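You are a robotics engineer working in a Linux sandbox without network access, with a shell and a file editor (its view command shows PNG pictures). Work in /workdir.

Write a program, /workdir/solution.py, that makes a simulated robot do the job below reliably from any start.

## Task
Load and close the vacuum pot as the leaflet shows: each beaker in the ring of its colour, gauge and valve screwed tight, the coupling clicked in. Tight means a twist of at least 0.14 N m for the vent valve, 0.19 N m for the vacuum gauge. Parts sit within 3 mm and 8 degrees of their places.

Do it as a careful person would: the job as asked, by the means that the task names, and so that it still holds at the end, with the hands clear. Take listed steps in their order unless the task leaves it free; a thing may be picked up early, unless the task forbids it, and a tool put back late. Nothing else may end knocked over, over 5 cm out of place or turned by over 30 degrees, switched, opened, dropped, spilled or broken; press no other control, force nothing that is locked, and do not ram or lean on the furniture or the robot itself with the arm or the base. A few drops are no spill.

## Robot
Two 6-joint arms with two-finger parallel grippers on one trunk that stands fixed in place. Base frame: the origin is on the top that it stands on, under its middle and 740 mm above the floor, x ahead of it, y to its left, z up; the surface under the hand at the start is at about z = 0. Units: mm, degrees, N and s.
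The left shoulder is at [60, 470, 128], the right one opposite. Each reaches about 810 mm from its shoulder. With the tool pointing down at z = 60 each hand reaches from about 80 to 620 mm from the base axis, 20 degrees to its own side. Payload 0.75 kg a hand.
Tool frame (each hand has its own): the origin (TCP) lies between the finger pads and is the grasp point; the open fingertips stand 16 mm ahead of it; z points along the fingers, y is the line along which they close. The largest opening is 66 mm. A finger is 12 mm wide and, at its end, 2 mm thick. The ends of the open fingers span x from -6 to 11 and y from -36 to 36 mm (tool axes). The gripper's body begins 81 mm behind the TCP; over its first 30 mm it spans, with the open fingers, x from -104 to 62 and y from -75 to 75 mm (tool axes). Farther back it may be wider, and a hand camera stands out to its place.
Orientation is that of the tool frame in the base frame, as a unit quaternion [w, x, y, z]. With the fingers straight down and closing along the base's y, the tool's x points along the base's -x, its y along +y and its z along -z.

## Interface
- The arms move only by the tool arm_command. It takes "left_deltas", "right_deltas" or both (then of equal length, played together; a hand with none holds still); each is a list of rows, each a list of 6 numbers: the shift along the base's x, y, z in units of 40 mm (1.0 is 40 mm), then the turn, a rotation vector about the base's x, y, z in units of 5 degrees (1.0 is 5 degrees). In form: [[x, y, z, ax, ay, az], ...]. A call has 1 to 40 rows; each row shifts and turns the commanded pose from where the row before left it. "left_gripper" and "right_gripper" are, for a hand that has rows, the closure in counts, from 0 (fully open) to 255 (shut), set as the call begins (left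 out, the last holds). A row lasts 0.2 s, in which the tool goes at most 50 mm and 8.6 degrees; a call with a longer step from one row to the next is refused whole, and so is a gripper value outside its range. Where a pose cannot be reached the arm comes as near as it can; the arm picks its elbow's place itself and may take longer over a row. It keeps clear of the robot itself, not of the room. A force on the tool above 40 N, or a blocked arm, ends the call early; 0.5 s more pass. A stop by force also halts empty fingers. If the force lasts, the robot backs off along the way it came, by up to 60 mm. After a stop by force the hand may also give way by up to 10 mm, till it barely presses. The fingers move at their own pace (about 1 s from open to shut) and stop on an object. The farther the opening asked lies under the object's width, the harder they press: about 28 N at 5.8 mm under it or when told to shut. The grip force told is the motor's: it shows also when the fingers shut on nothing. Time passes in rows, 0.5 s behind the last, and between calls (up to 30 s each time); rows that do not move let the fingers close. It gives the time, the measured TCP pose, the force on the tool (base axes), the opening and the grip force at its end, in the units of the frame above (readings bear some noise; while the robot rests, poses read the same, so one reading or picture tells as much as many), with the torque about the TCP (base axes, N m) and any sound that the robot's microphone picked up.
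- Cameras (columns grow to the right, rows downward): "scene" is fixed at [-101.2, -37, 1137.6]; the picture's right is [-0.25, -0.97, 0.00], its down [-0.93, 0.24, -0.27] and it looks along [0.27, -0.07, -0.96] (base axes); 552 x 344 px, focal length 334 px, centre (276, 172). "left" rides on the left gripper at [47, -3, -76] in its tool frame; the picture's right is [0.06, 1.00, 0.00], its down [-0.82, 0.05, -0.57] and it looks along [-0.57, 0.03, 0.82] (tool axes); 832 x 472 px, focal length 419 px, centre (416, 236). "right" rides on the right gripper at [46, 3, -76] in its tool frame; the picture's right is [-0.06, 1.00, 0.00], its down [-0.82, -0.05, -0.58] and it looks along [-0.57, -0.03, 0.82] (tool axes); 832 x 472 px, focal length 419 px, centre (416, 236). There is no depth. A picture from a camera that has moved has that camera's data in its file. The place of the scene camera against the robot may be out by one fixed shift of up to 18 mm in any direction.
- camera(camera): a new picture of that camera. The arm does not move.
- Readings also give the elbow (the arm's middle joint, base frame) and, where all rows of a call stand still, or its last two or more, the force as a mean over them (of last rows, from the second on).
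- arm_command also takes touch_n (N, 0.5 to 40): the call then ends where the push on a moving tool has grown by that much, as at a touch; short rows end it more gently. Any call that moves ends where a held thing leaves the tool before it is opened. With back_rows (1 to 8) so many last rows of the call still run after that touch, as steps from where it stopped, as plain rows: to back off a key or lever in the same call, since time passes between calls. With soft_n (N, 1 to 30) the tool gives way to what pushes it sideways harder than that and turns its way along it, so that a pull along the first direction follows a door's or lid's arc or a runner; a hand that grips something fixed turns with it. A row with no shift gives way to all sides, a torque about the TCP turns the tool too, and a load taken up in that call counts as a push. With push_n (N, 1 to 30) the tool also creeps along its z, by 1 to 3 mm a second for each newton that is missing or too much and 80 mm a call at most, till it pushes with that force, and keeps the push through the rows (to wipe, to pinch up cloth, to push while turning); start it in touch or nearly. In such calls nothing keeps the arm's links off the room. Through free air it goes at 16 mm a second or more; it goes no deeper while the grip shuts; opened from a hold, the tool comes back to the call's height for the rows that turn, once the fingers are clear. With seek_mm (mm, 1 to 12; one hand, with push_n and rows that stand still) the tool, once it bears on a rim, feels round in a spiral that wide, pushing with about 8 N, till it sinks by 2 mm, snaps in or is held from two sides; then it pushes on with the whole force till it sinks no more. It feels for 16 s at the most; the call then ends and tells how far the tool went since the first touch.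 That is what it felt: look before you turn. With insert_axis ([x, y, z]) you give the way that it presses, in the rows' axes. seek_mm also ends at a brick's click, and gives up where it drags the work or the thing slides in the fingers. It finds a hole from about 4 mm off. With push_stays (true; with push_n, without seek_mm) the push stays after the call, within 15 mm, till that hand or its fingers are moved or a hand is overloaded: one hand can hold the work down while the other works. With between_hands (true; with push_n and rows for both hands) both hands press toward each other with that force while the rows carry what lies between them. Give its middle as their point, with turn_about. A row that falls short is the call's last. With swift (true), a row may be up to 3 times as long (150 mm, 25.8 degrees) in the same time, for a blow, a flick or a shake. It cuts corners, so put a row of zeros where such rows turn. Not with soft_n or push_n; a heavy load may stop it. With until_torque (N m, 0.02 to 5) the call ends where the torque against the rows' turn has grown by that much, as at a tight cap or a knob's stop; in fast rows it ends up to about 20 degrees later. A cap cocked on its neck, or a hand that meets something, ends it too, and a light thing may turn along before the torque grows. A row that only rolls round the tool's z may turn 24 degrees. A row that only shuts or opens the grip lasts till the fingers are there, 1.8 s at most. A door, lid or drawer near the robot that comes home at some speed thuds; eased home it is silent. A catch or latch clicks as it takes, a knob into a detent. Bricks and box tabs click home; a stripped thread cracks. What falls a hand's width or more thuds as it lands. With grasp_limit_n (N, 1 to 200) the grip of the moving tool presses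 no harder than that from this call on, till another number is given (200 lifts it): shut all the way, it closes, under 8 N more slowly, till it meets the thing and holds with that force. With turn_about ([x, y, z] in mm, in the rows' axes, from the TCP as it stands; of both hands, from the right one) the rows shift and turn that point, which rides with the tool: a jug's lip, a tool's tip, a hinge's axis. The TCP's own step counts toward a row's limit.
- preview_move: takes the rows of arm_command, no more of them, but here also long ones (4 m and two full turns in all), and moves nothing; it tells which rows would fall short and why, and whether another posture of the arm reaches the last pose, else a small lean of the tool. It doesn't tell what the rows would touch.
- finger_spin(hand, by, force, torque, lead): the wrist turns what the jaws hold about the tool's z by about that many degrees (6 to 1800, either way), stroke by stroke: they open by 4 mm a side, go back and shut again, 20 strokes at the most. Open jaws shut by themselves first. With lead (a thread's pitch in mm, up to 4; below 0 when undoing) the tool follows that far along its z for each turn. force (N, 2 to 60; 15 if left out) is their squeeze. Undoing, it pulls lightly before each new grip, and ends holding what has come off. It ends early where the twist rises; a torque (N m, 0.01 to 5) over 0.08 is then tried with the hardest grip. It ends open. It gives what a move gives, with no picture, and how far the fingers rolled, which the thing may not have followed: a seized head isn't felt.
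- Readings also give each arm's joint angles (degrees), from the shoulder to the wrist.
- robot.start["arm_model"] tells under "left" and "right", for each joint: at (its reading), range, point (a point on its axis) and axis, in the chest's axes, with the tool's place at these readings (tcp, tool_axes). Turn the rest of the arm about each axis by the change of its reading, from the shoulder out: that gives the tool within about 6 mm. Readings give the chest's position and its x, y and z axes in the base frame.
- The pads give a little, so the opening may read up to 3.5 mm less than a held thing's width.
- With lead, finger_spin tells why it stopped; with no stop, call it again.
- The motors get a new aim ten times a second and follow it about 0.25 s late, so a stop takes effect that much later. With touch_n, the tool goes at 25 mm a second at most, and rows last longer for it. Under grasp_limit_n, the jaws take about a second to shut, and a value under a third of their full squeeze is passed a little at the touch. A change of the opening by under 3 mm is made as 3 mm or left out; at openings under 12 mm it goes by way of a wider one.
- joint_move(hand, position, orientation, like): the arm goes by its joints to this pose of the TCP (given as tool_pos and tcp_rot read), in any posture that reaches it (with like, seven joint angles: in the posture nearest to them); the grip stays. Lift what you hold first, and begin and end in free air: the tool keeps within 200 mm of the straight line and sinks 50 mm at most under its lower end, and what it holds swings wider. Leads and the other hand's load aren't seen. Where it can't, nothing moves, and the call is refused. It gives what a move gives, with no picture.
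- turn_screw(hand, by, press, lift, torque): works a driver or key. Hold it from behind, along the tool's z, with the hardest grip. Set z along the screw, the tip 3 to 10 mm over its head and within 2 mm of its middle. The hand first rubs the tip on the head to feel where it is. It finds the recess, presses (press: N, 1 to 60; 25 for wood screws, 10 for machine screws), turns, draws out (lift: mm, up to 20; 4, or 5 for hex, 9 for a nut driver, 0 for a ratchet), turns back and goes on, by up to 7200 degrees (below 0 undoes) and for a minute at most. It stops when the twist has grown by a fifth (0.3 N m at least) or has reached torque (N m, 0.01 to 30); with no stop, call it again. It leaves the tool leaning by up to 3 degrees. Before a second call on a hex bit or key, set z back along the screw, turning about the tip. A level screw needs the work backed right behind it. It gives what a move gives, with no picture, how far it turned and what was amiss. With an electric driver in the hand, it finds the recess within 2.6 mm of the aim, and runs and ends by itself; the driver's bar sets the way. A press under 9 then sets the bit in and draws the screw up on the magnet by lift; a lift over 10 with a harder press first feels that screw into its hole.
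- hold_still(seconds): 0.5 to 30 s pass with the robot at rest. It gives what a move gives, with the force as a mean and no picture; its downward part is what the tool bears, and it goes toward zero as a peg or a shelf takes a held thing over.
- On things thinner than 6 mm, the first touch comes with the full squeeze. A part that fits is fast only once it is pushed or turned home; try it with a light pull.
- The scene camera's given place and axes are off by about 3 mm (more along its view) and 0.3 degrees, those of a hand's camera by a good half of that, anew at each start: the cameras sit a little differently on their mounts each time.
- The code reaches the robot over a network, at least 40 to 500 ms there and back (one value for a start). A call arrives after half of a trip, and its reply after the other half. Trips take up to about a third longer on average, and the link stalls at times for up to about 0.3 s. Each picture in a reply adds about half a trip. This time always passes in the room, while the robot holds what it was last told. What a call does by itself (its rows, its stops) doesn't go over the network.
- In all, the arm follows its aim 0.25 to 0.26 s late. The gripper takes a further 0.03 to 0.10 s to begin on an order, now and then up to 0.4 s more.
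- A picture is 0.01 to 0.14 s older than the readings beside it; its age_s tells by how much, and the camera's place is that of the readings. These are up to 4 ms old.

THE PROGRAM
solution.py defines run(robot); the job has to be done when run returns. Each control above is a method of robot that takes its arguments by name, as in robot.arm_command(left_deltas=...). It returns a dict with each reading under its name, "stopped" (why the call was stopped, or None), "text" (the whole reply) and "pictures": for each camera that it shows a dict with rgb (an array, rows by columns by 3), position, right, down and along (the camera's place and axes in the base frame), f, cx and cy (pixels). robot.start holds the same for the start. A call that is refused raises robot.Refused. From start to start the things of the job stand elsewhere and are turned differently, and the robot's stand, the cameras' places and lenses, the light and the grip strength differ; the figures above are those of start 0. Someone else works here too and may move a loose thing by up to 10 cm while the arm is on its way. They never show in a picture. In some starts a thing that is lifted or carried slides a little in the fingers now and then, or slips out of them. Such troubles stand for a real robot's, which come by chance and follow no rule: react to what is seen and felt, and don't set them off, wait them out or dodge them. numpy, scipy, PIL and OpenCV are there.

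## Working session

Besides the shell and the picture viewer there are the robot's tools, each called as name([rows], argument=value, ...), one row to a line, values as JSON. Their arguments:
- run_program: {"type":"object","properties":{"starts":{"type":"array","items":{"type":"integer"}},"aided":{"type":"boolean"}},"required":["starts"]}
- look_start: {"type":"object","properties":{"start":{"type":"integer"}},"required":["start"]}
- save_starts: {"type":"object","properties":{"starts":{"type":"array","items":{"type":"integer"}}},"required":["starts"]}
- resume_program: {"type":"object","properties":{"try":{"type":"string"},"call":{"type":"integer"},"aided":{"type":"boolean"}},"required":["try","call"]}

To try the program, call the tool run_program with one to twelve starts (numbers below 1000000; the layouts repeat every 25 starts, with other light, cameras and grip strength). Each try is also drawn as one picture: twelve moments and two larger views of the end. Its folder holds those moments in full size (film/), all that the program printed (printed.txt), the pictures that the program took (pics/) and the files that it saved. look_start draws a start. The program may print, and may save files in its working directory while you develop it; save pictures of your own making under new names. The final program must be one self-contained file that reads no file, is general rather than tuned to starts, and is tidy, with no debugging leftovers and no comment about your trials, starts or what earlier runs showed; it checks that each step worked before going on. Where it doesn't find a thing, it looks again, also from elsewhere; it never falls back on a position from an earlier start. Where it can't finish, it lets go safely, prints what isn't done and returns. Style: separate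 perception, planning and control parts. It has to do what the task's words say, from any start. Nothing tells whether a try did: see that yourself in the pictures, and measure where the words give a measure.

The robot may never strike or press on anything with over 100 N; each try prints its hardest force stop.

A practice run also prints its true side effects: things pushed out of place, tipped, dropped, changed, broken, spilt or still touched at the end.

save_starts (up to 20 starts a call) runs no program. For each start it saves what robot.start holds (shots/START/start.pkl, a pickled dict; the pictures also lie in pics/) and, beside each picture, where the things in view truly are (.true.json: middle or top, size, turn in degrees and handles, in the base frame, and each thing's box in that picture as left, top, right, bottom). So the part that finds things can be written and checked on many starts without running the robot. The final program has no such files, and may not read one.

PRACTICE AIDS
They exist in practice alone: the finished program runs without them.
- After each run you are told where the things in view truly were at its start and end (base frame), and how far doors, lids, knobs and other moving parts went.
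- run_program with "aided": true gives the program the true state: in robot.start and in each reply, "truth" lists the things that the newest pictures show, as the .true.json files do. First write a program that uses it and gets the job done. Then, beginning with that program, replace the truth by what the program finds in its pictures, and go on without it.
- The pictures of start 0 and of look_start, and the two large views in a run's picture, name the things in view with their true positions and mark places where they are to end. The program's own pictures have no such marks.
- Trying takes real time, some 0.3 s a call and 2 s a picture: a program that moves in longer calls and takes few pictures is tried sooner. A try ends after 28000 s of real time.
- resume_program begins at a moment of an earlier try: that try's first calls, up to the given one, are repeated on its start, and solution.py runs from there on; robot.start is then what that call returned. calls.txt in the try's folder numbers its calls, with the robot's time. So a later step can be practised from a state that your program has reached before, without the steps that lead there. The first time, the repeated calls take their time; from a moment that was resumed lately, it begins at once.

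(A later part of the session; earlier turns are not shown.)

```bash
cd /workdir && ls -la . dev runs
```

```text
.:
total 44
drwxr-xr-x  7 agent agent 4096 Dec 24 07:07 .
drwxr-xr-x 22 root  root  4096 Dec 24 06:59 ..
drwxr-xr-x  2 agent agent 4096 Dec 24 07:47 dev
drwxr-xr-x  2 agent agent 4096 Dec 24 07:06 pics
drwxr-xr-x  9 agent agent 4096 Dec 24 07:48 runs
drwxr-xr-x 27 agent agent 4096 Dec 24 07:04 shots
-rw-r--r--  1 agent agent 9790 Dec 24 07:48 solution.py
drwxr-xr-x  3 agent agent 4096 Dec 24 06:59 start0

dev:
total 916
drwxr-xr-x 2 agent agent   4096 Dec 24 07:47 .
drwxr-xr-x 7 agent agent   4096 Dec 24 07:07 ..
-rw-r--r-- 1 agent agent    930 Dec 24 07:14 an1.py
-rw-r--r-- 1 agent agent    582 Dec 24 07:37 an10.py
-rw-r--r-- 1 agent agent    598 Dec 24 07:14 an2.py
-rw-r--r-- 1 agent agent    501 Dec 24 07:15 an3.py
-rw-r--r-- 1 agent agent   1060 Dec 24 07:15 an4.py
-rw-r--r-- 1 agent agent   1260 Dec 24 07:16 an5.py
-rw-r--r-- 1 agent agent    513 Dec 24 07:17 an6.py
-rw-r--r-- 1 agent agent   4611 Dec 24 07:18 an7.py
-rw-r--r-- 1 agent agent    718 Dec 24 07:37 an8.py
-rw-r--r-- 1 agent agent   1041 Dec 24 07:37 an9.py
-rw-r--r-- 1 agent agent   8885 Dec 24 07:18 ba.py
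-rw-r--r-- 1 agent agent   3630 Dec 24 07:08 base.py
-rw-r--r-- 1 agent agent   4377 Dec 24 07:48 ctl.py
-rw-r--r-- 1 agent agent   1320 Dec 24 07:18 dims.pkl
-rw-r--r-- 1 agent agent    885 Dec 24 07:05 e1.py
-rw-r--r-- 1 agent agent   1858 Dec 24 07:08 e2.py
-rw-r--r-- 1 agent agent    736 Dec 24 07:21 e3.py
-rw-r--r-- 1 agent agent    891 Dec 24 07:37 e4.py
-rw-r--r-- 1 agent agent   1783 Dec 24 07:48 e5.py
-rw-r--r-- 1 agent agent    689 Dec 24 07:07 kin.py
-rw-r--r-- 1 agent agent 392832 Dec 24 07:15 mask_left.npy
-rw-r--r-- 1 agent agent 392832 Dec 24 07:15 mask_right.npy
-rw-r--r-- 1 agent agent    822 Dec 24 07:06 mos.py
-rw-r--r-- 1 agent agent   1182 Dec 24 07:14 plot.py
-rw-r--r-- 1 agent agent  27687 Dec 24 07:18 poses12.pkl
-rwxr-xr-x 1 agent agent    110 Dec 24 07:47 pp.sh
-rw-r--r-- 1 agent agent   1492 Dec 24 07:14 vis.py

runs:
total 36
drwxr-xr-x 9 agent agent 4096 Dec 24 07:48 .
drwxr-xr-x 7 agent agent 4096 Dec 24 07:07 ..
drwxr-xr-x 3 agent agent 4096 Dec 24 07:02 002_start1
drwxr-xr-x 4 agent agent 4096 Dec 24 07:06 004_start0
drwxr-xr-x 4 agent agent 4096 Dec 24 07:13 005_start12
drwxr-xr-x 4 agent agent 4096 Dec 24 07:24 006_start12
drwxr-xr-x 4 agent agent 4096 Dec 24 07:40 007_start12
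drwxr-xr-x 4 agent agent 4096 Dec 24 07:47 008_start12
drwxr-xr-x 4 agent agent 4096 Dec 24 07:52 009_start12
```

```bash
cd /workdir && cat dev/base.py dev/ctl.py dev/e5.py
```

```text
import numpy as np, pickle, json
from scipy.spatial.transform import Rotation as Rot
np.set_printoptions(suppress=True,linewidth=200)
def q2R(q): return Rot.from_quat([q[1],q[2],q[3],q[0]]).as_matrix()
def R2q(R):
    q=Rot.from_matrix(R).as_quat(); return [float(q[3]),float(q[0]),float(q[1]),float(q[2])]
def rv(v): return Rot.from_rotvec(np.radians(np.asarray(v,float))).as_matrix()
def lg(R): return np.degrees(Rot.from_matrix(R).as_rotvec())
DOWN=np.diag([-1.,1.,-1.])
def down(yaw=0,pitch=0,roll=0):
    return rv([0,0,yaw])@rv([0,-pitch,0])@rv([roll,0,0])@DOWN
SG={'left':-1,'right':1}
def Rz(a): c,s=np.cos(np.radians(a)),np.sin(np.radians(a)); return np.array([[c,-s,0],[s,c,0],[0,0,1]])
def Ry(a): c,s=np.cos(np.radians(a)),np.sin(np.radians(a)); return np.array([[c,0,s],[0,1,0],[-s,0,c]])
def fk(side,q,frames=False):
    g=SG[side]; p=np.array([60,-470*g,128.]); R=Rz(g*q[0]); F=[(p,np.array([0,0,g]))]
    F.append((p,R[:,1])); R=R@Ry(q[1]); p=p+R@[59.5,0,300]
    F.append((p,R[:,1])); R=R@Ry(q[2]); p=p+R@[0,0,300]
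    F.append((p,g*R[:,2])); R=R@Rz(g*q[3]); F.append((p,R[:,1])); R=R@Ry(q[4]); F.append((p,g*R[:,2])); R=R@Rz(g*q[5]); p=p+R@[0,0,199.8]
    return (p,R,F) if frames else (p,R)
def ik(side,p,R):
    g=SG[side]; w=np.asarray(p)-199.8*R[:,2]-[60,-470*g,128.]
    az=np.degrees(np.arctan2(w[1],w[0])); r=np.hypot(w[0],w[1]); a=np.hypot(59.5,300); b=300.; o=np.degrees(np.arctan2(59.5,300))
    c=(r*r+w[2]**2-a*a-b*b)/(2*a*b); e=np.arccos(np.clip(c,-1,1))
    s=np.degrees(np.arctan2(r,w[2])-np.arctan2(b*np.sin(e),a+b*np.cos(e)))
    q1=s-o; q2=np.degrees(e)+o
    M=(Rz(az)@Ry(q1+q2)).T@R
    q4=np.degrees(np.arccos(np.clip(M[2,2],-1,1))); q3=np.degrees(np.arctan2(M[1,2],M[0,2])); q5=np.degrees(np.arctan2(M[2,1],-M[2,0]))
    return np.array([g*az,q1,q2,g*q3,q4,g*q5])
def j6(rep,side):
    j=rep[side+'_joint angles']; return np.array(j[:2]+j[3:])
class Rec:
    def __init__(s,robot):
        s.r=robot; s.log=[('start',{},robot.start)]; s.start=robot.start; s.Refused=robot.Refused
    def __getattr__(s,n):
        def f(**k):
            rep=getattr(s.r,n)(**k); s.log.append((n,k,rep)); return rep
        return f
    def note(s,**k): s.log.append(('note',k,{}))
    def save(s): pickle.dump(s.log,open('log.pkl','wb'))
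class Arm:
    def __init__(s,robot,side):
        s.r=robot; s.side=side; s.take(robot.start); s.cp=s.p.copy(); s.cR=s.R.copy(); s.verbose=True
    def take(s,rep):
        s.rep=rep
        s.p=np.array(rep[s.side+'_tool_pos'],float); s.R=q2R(rep[s.side+'_tcp_rot'])
        s.f=np.array(rep[s.side+'_ft_force']); s.w=rep[s.side+'_gripper_width']
        s.j=j6(rep,s.side)
    def rows(s,p,R,step=40,astep=7):
        d=np.asarray(p,float)-s.cp; a=lg(R@s.cR.T)
        n=max(1,int(np.ceil(max(np.linalg.norm(d)/step,np.linalg.norm(a)/astep))))
        return [[float(x) for x in list(d/n/40)+list(a/n/5)]]*n
    def go(s,p,R=None,step=40,astep=7,grip=None,still=0,**kw):
        if R is None: R=s.cR
        rows=s.rows(p,R,step,astep)+[[0]*6]*still
        while rows:
            a={s.side+'_deltas':rows[:40]}; rows=rows[40:]
            if grip is not None: a[s.side+'_gripper']=grip
            rep=s.r.arm_command(**a,**kw); s.take(rep)
            if rep['stopped']: break
        s.cp=np.array(p,float); s.cR=R
        s.r.note(side=s.side,cp=s.cp,cR=s.cR)
        if s.verbose: print(s.side,'go',np.round(p,1),'err',np.round(s.p-p,1),np.round(lg(s.R@R.T),1),'dq',np.round(ik(s.side,s.p,s.R)-ik(s.side,p,R),2),'f',s.f,'w',s.w,'t',rep['clock'],rep['stopped'] or '')
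        return rep
    def shot(s,cam=None):
        return s.r.camera(camera=cam or s.side)
def T_(R,p):
    T=np.eye(4); T[:3,:3]=R; T[:3,3]=p; return T
def shift(T,d):
    T=T.copy(); T[:3,3]+=d; return T
CAL={'right':([.25,.23,-.47,-1.02,-1.04,-.78],[-5.08,1.74,-.79],[-.06,-.21,0]),'left':([-.55,-.1,-.06,1.94,1.97,1.33],[6.34,2.51,.84],[.03,.13,0])}
class Hand:
    HALF=np.array([.12,.7,.25,.13,.12,.1])
    def __init__(s,robot,side):
        s.r=robot; s.side=side; s.take(robot.start); s.c=s.q.copy(); s.mid=np.zeros(6); s.verbose=True
        d,b,t=CAL[side]; s.dq=np.array(d); o=np.array([60,-470*SG[side],0]); B=rv(t); s.B=T_(B,o-B@o+b)
    def take(s,rep):
        s.rep=rep; k=s.side
        p=np.array(rep[k+'_tool_pos']); R=q2R(rep[k+'_tcp_rot']); q=j6(rep,k)
        p0,R0,F=fk(k,q,True); J=np.array([np.r_[np.radians(np.cross(a,p0-o))/.1,a/.06] for o,a in F]).T
        e=np.r_[(p-p0)/.1,lg(R@R0.T)/.06]
        s.q=q+np.linalg.solve(J.T@J+np.eye(6)/.04**2,J.T@e)
        s.f=np.array(rep[k+'_ft_force']); s.tq=np.array(rep[k+'_ft_torque']); s.w=rep[k+'_gripper_width']; s.gf=rep[k+'_finger_force']
    def fwd(s,q):
        p,R=fk(s.side,q+s.dq); return s.B@T_(R,p)
    @property
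    def T(s): return s.fwd(s.q)
    def inv(s,T):
        T=np.linalg.inv(s.B)@T; return ik(s.side,T[:3,3],T[:3,:3])-s.dq
    def send(s,cs,grip=None,**kw):
        rows=[]; p,R=fk(s.side,s.c)
        for c in cs:
            p2,R2=fk(s.side,c); d=p2-p; a=lg(R2@R.T); n=int(max(np.linalg.norm(d)/48,np.linalg.norm(a)/8.3))+1
            rows+=[[float(x) for x in np.r_[d/40,a/5]/n]]*n; p,R=p2,R2
        while rows:
            a={s.side+'_deltas':rows[:40]}; rows=rows[40:]
            if grip is not None: a[s.side+'_gripper']=grip
            rep=s.r.arm_command(**a,**kw); s.take(rep)
            if rep['stopped']: break
        s.c=np.array(cs[-1])
        if rep['stopped']:
            print('STOP',rep['stopped']); s.resync()
            if not kw: raise RuntimeError('stop')
        return rep
    def resync(s): s.c=s.q.copy(); s.mid=np.zeros(6)
    def move(s,T,speed=25,turn=6,still=0,**kw):
        T0=s.T; q0=s.q.copy(); d=T[:3,3]-T0[:3,3]; a=lg(T[:3,:3]@T0[:3,:3].T)
        n=max(np.linalg.norm(d)/speed,np.linalg.norm(a)/turn); n=int(np.ceil(n*1.5+1e-6)); u=np.arange(1,n+1)/n; u=u*u*(3-2*u)
        cs=[]; q=q0.copy(); lag=s.c-s.q; sg=np.zeros(6)
        for t in u:
            qt=s.inv(T_(rv(a*t)@T0[:3,:3],T0[:3,3]+d*t)); go=np.abs(qt-q)>.03
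            sg[go]=np.sign(qt-q)[go]; q[go]=qt[go]; lag[go]=(s.mid+sg*s.HALF)[go]; cs.append(q+lag)
        rep=s.send(cs+[cs[-1]]*still,**kw)
        if not rep['stopped']:
            lag=s.c-s.q; left=(q-s.q)*sg; stuck=(np.abs(s.q-q0)<.04)&(left>.04)
            s.mid=np.where(sg!=0,lag-sg*s.HALF*(1-.3*stuck),np.clip(s.mid,lag-s.HALF,lag+s.HALF))
        s.r.note(side=s.side,c=s.c.copy(),q=s.q.copy(),qt=q.copy(),sg=sg)
        if s.verbose: s.show(T)
        return rep
    def err(s,T): return np.r_[s.T[:3,3]-T[:3,3],lg(s.T[:3,:3]@T[:3,:3].T)]
    def show(s,T): print(s.side[0],np.round(T[:3,3],1),'e',np.round(s.err(T),1),'dq',np.round(s.q-s.inv(T),2),'f',s.f,'w',s.w,s.gf,s.rep['clock'])
    def settle(s,T,xy=.6,z=1.5,ang=.6,tries=8,**kw):
        for i in range(tries):
            e=s.err(T)
            if np.hypot(*e[:2])<xy and abs(e[2])<z and np.linalg.norm(e[3:])<ang: break
            s.move(T,**kw)
        return i
    def goto(s,T,**kw): s.move(T); return s.settle(T,**kw)
    def grip(s,w,rows=1,**kw):
        rep=s.send([s.c]*rows,grip=int(round(np.clip(255*(1-w/66),0,255))),**kw); print('grip',w,'->',s.w,s.gf,s.rep['clock']); return rep
    def shot(s,cam=None): return s.r.camera(camera=cam or s.side)
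def P_(x,y,z,yaw,pitch=0): return T_(down(yaw,pitch),[x,y,z])
def truth(robot,*names):
    rep=robot.camera(camera='scene')
    for t in rep['truth']:
        if any(n in t['name'] for n in names): print('  TRUE',t['name'],t['centre'],t['size'],t['yaw'],t['tilt'],t['foot_top_z'],{k:v for k,v in t.items() if k not in('name','centre','size','yaw','tilt','foot_top_z')} or '')
def extra(rep): return [l for l in rep['text'].split('\n') if not l.startswith(('left','right','chest','clock'))]
def descend(A,x,y,z0,z1,yaw,step=5):
    for z in np.linspace(z0,z1,int(np.ceil((z0-z1)/step))+1)[1:]:
        rep=A.move(P_(x,y,z,yaw))
        if extra(rep): print(extra(rep))
def quiet(A,T,**kw):
    A.verbose=False; n=A.goto(T,**kw); A.verbose=True; print(n,end=' '); A.show(T)
def run(robot):
    robot=Rec(robot); L=Hand(robot,'left'); R=Hand(robot,'right')
    def both(n): robot.note(target=n); L.shot(); R.shot()
    try:
        R.move(P_(250,-300,250,50)); R.move(P_(165,-230,125,86,30))
        L.move(P_(250,330,200,-50)); L.grip(40); quiet(L,P_(72,187,90,-100)); descend(L,72,187,90,54,-100,12); L.settle(P_(72,187,54,-100))
        L.grip(0,4); L.show(P_(72,187,54,-100)); L.move(P_(72,187,150,-100)); truth(robot,'carrier')
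        quiet(L,P_(180,-20,130,-100)); both('carrier'); descend(L,180,-20,130,100,-100,10); L.settle(P_(180,-20,100,-100)); both('carrier'); descend(L,180,-20,100,54,-100,8)
        L.grip(36,3); truth(robot,'carrier','pot'); L.move(P_(180,-20,150,-100)); L.move(P_(150,190,125,-82,30)); L.grip(66)
        for (bx,by),(a,b) in [((236,-239),(1,1)),((164,-239),(1,-1)),((164,-311),(-1,1)),((236,-311),(-1,-1))]:
            y0=45 if (bx-200)*(by+275)>0 else -45; y1=45 if a*b>0 else 135
            R.grip(54); quiet(R,P_(bx,by,100,y0)); descend(R,bx,by,100,56,y0,15); R.settle(P_(bx,by,56,y0))
            R.grip(0,5,grasp_limit_n=15); R.move(P_(bx,by,150,y0)); x,y=180+30.4*a,-20+30.4*b
            R.move(P_(x,y,150,y1)); quiet(R,P_(x,y,82,y1)); both('beaker'); descend(R,x,y,82,58,y1,6); R.grip(50,3); R.move(P_(x,y,130,y1)); truth(robot,'beaker')
        R.grip(30); quiet(R,P_(287,-275,60,90)); descend(R,287,-275,60,28,90,10); R.settle(P_(287,-275,28,90),z=.6); R.grip(0,4,grasp_limit_n=200); R.move(P_(287,-275,130,90)); truth(robot,'ring')
        quiet(R,P_(267,-20,120,90)); both('ring'); truth(robot,'ring'); descend(R,267,-20,120,90,90,5); both('ring'); R.grip(20,3); R.move(P_(267,-20,150,90)); truth(robot,'ring','pot'); both('ring')
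        R.move(P_(165,-230,125,86,30)); R.grip(66)
    finally: robot.save()
```

```bash
cd /workdir && cat dev/pp.sh; tail -60 runs/009_start12/calls.txt | cut -c1-200; ls runs/009_start12 runs/009_start12/film; tail -50 runs/009_start12/printed.txt | cut -c1-220
```

```text
#!/bin/bash
sed 's/dq \[[^]]*\]//; s/  */ /g; s/\[ /[/g' ${1:-$(ls -d /workdir/runs/* | tail -1)}/printed.txt
133 184.7 s arm_command
134 190.7 s arm_command
135 191.7 s arm_command
136 192.8 s arm_command
137 194.4 s arm_command
138 195.9 s arm_command
139 197.2 s arm_command
140 198.6 s arm_command
141 199.7 s arm_command
142 200.9 s arm_command
143 202.0 s arm_command
144 203.2 s arm_command
145 204.6 s arm_command
146 205.9 s arm_command
147 207.3 s arm_command
148 208.5 s arm_command
149 209.9 s arm_command
150 211.0 s arm_command
151 212.2 s arm_command
152 213.4 s arm_command
153 214.7 s arm_command
154 216.1 s arm_command
155 220.2 s arm_command
156 221.6 s arm_command
157 223.2 s arm_command
158 224.5 s arm_command
159 226.3 s arm_command
160 231.8 s arm_command
161 234.6 s arm_command
162 236.2 s arm_command
163 237.3 s arm_command
164 238.2 s arm_command
165 239.2 s arm_command
166 240.2 s arm_command
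167 246.5 s arm_command
168 246.8 s camera
169 247.1 s camera
170 252.6 s arm_command
171 254.4 s arm_command
172 255.3 s arm_command
173 259.6 s arm_command
174 261.0 s arm_command
175 262.4 s arm_command
176 265.2 s arm_command
177 266.2 s arm_command
178 267.7 s arm_command
179 267.9 s camera
180 269.8 s arm_command
181 271.6 s arm_command
182 272.5 s arm_command
183 273.9 s arm_command
184 274.8 s arm_command
185 276.2 s arm_command
186 277.5 s arm_command
187 279.4 s arm_command
188 280.4 s arm_command
189 281.8 s arm_command
190 282.9 s arm_command
191 283.9 s arm_command
192 285.1 s arm_command
runs/009_start12:
calls.txt
film
film.png
log.pkl
pics
printed.txt
solution.py

runs/009_start12/film:
00_0s.png
01_21s.png
02_42s.png
03_57s.png
04_81s.png
05_93s.png
06_126s.png
07_146s.png
08_183s.png
09_215s.png
10_266s.png
11_285s.png
r [ 236. -311.   56.] e [-73.9 143.4  37.2   3.3  -4.9 -62.6] dq [  32.73    8.85  -17.89   -6.07    7.21 -261.72] f [2.9 3.4 4.9] w 53.7 0.0 205.9
r [ 236. -311.   56.] e [-73.8 162.2  32.4   6.5  -5.  -60.5] dq [  34.15   10.68  -18.85   -7.34    3.5  -261.52] f [ 0.5 -5.1  2.3] w 53.7 0.2 207.3
r [ 236. -311.   56.] e [-66.1 176.9  28.9   7.5  -5.8 -59.6] dq [  34.13   13.4   -21.31   -8.65    2.55 -261.59] f [-3.9 -9.8  0.1] w 53.7 0.0 208.5
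r [ 236. -311.   56.] e [-63.1 178.   28.    7.9  -6.9 -58.3] dq [  34.29   13.7   -21.37   -9.92    2.16 -262.01] f [-1.5 -8.5 -0.3] w 53.7 0.1 209.9
r [ 236. -311.   56.] e [-62.8 178.5  28.4   8.3  -7.6 -57.7] dq [  34.67   13.69  -21.36  -10.84    2.08 -261.8 ] f [ 0.2 -3.2  1.3] w 53.7 0.1 211.0
r [ 236. -311.   56.] e [-63.3 177.7  27.7   8.1  -7.6 -57.6] dq [  34.72   13.69  -21.2   -10.83    2.1  -261.79] f [1.9 4.4 1.8] w 53.7 0.1 212.2
r [ 236. -311.   56.] e [-64.5 174.7  25.4   7.5  -7.8 -57.5] dq [  34.82   13.67  -20.73  -10.87    2.22 -261.82] f [ 3.6  9.7 -1.3] w 53.7 0.1 213.4
r [ 236. -311.   56.] e [-70.  174.   28.5   7.6  -9.  -55.3] dq [  36.35   13.1   -20.55  -12.24    2.98 -261.81] f [ 3.2  9.6 -2.4] w 53.7 0.1 214.7
r [ 236. -311.   56.] e [-71.4 174.5  34.4   7.7 -10.9 -53.5] dq [  37.6    12.82  -21.24  -14.15    4.58 -261.61] f [ 0.8 -1.1 -8. ] w 53.7 0.1 216.1
grip 0 -> 0.0 10.6 220.2
r [ 236. -311.  150.] e [-82.4 177.  -48.2   6.5 -11.5 -52. ] dq [  39.73   21.44  -11.36  -13.99  -12.46 -261.72] f [-0.4 -6.1 -4.7] w 0.0 10.9 221.6
r [149.6 -50.4 150. ] e [   2.7  -82.7  -47.7   16.5   -4.4 -140.9] dq [   3.82  -13.52   28.88  -14.41  -17.7  -208.05] f [0.7 2.9 1. ] w 0.0 10.2 223.2
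7 r [149.6 -50.4  82. ] e [ -8.3 -67.8 267.1  98.2 -41.5 -78.7] dq [  32.17  -22.38   19.54  -92.83   28.76 -207.65] f [ 5.1 -8.4 -2.2] w 0.0 10.3 246.5
r [149.6 -50.4  76. ] e [  87.  -242.1  165.2   27.8  -98.5 -127.3] dq [  -2.5   -12.16   15.19  -51.06   56.26 -207.86] f [-0.2 -8.8 -0.1] w 0.0 10.5 252.6
r [149.6 -50.4  70. ] e [  89.6 -239.4  160.8   25.7  -99.7 -125.7] dq [  -2.97  -10.52   14.69  -50.59   56.7  -208.07] f [1.4 3.  3.1] w 0.0 10.2 255.3
r [149.6 -50.4  64. ] e [  -4.9 -252.2   84.3   55.1  -90.   -56.4] dq [  41.69   -5.29   53.54  -57.38   43.7  -200.75] f [-2.9  7.4 -8.7] w 0.0 10.3 261.0
r [149.6 -50.4  58. ] e [  -7.2 -254.4   89.3   57.   -89.9  -56.6] dq [  42.66   -4.98   53.44  -56.7    44.9  -198.37] f [-1.   3.9  2.9] w 0.0 10.5 262.4
grip 50 -> 50.3 0.1 265.2
r [149.6 -50.4 130. ] e [   5.5 -251.3   18.3   50.5  -84.8  -58.8] dq [  39.48   -7.26   60.92  -58.74   28.75 -206.68] f [-3.3  3.3 -6.4] w 50.3 0.0 267.7
  TRUE beaker carrier [108.0, 74.0, 37.0] [151.0, 151.0, 58.0] -142.0 0 [8.0, 66.0] 
  TRUE red resin beaker [220.0, -285.0, 34.0] [36.0, 38.0, 52.0] -70.0 0 [8.0, 60.0] 
  TRUE red resin beaker [150.0, 69.0, 38.0] [36.0, 38.0, 52.0] -141.0 0 [12.0, 64.0] 
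  TRUE grey resin beaker [103.0, 31.0, 38.0] [36.0, 38.0, 52.0] 39.0 0 [12.0, 64.0] 
  TRUE white resin beaker [113.0, 116.0, 38.0] [36.0, 38.0, 52.0] -52.0 0 [12.0, 64.0] 
  TRUE beaker board [150.0, -274.0, 13.0] [260.0, 320.0, 25.0] -90.0 0 [0.0, 25.0] 
grip 30 -> 30.4 0.1 269.8
STOP stopped in row 3 (right hand): the arm was blocked (hand on something outside); the commanded pose is now the measured one
Traceback (most recent call last):
  File "solution.py", line 158, in run
    R.grip(30); quiet(R,P_(287,-275,60,90)); descend(R,287,-275,60,28,90,10); R.settle(P_(287,-275,28,90),z=.6); R.grip(0,4,grasp_limit_n=200); R.move(P_(287,-275,130,90)); truth(robot,'ring')
                ~~~~~^^^^^^^^^^^^^^^^^^^^^^
  File "solution.py", line 143, in quiet
    A.verbose=False; n=A.goto(T,**kw); A.verbose=True; print(n,end=' '); A.show(T)
                       ~~~~~~^^^^^^^^
  File "solution.py", line 128, in goto
    def goto(s,T,**kw): s.move(T); return s.settle(T,**kw)
                                          ~~~~~~~~^^^^^^^^
  File "solution.py", line 126, in settle
    s.move(T,**kw)
    ~~~~~~^^^^^^^^
  File "solution.py", line 113, in move
    rep=s.send(cs+[cs[-1]]*still,**kw)
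  File "solution.py", line 103, in send
    if not kw: raise RuntimeError('stop')
               ^^^^^^^^^^^^^^^^^^^^^^^^^^
RuntimeError: stop
```

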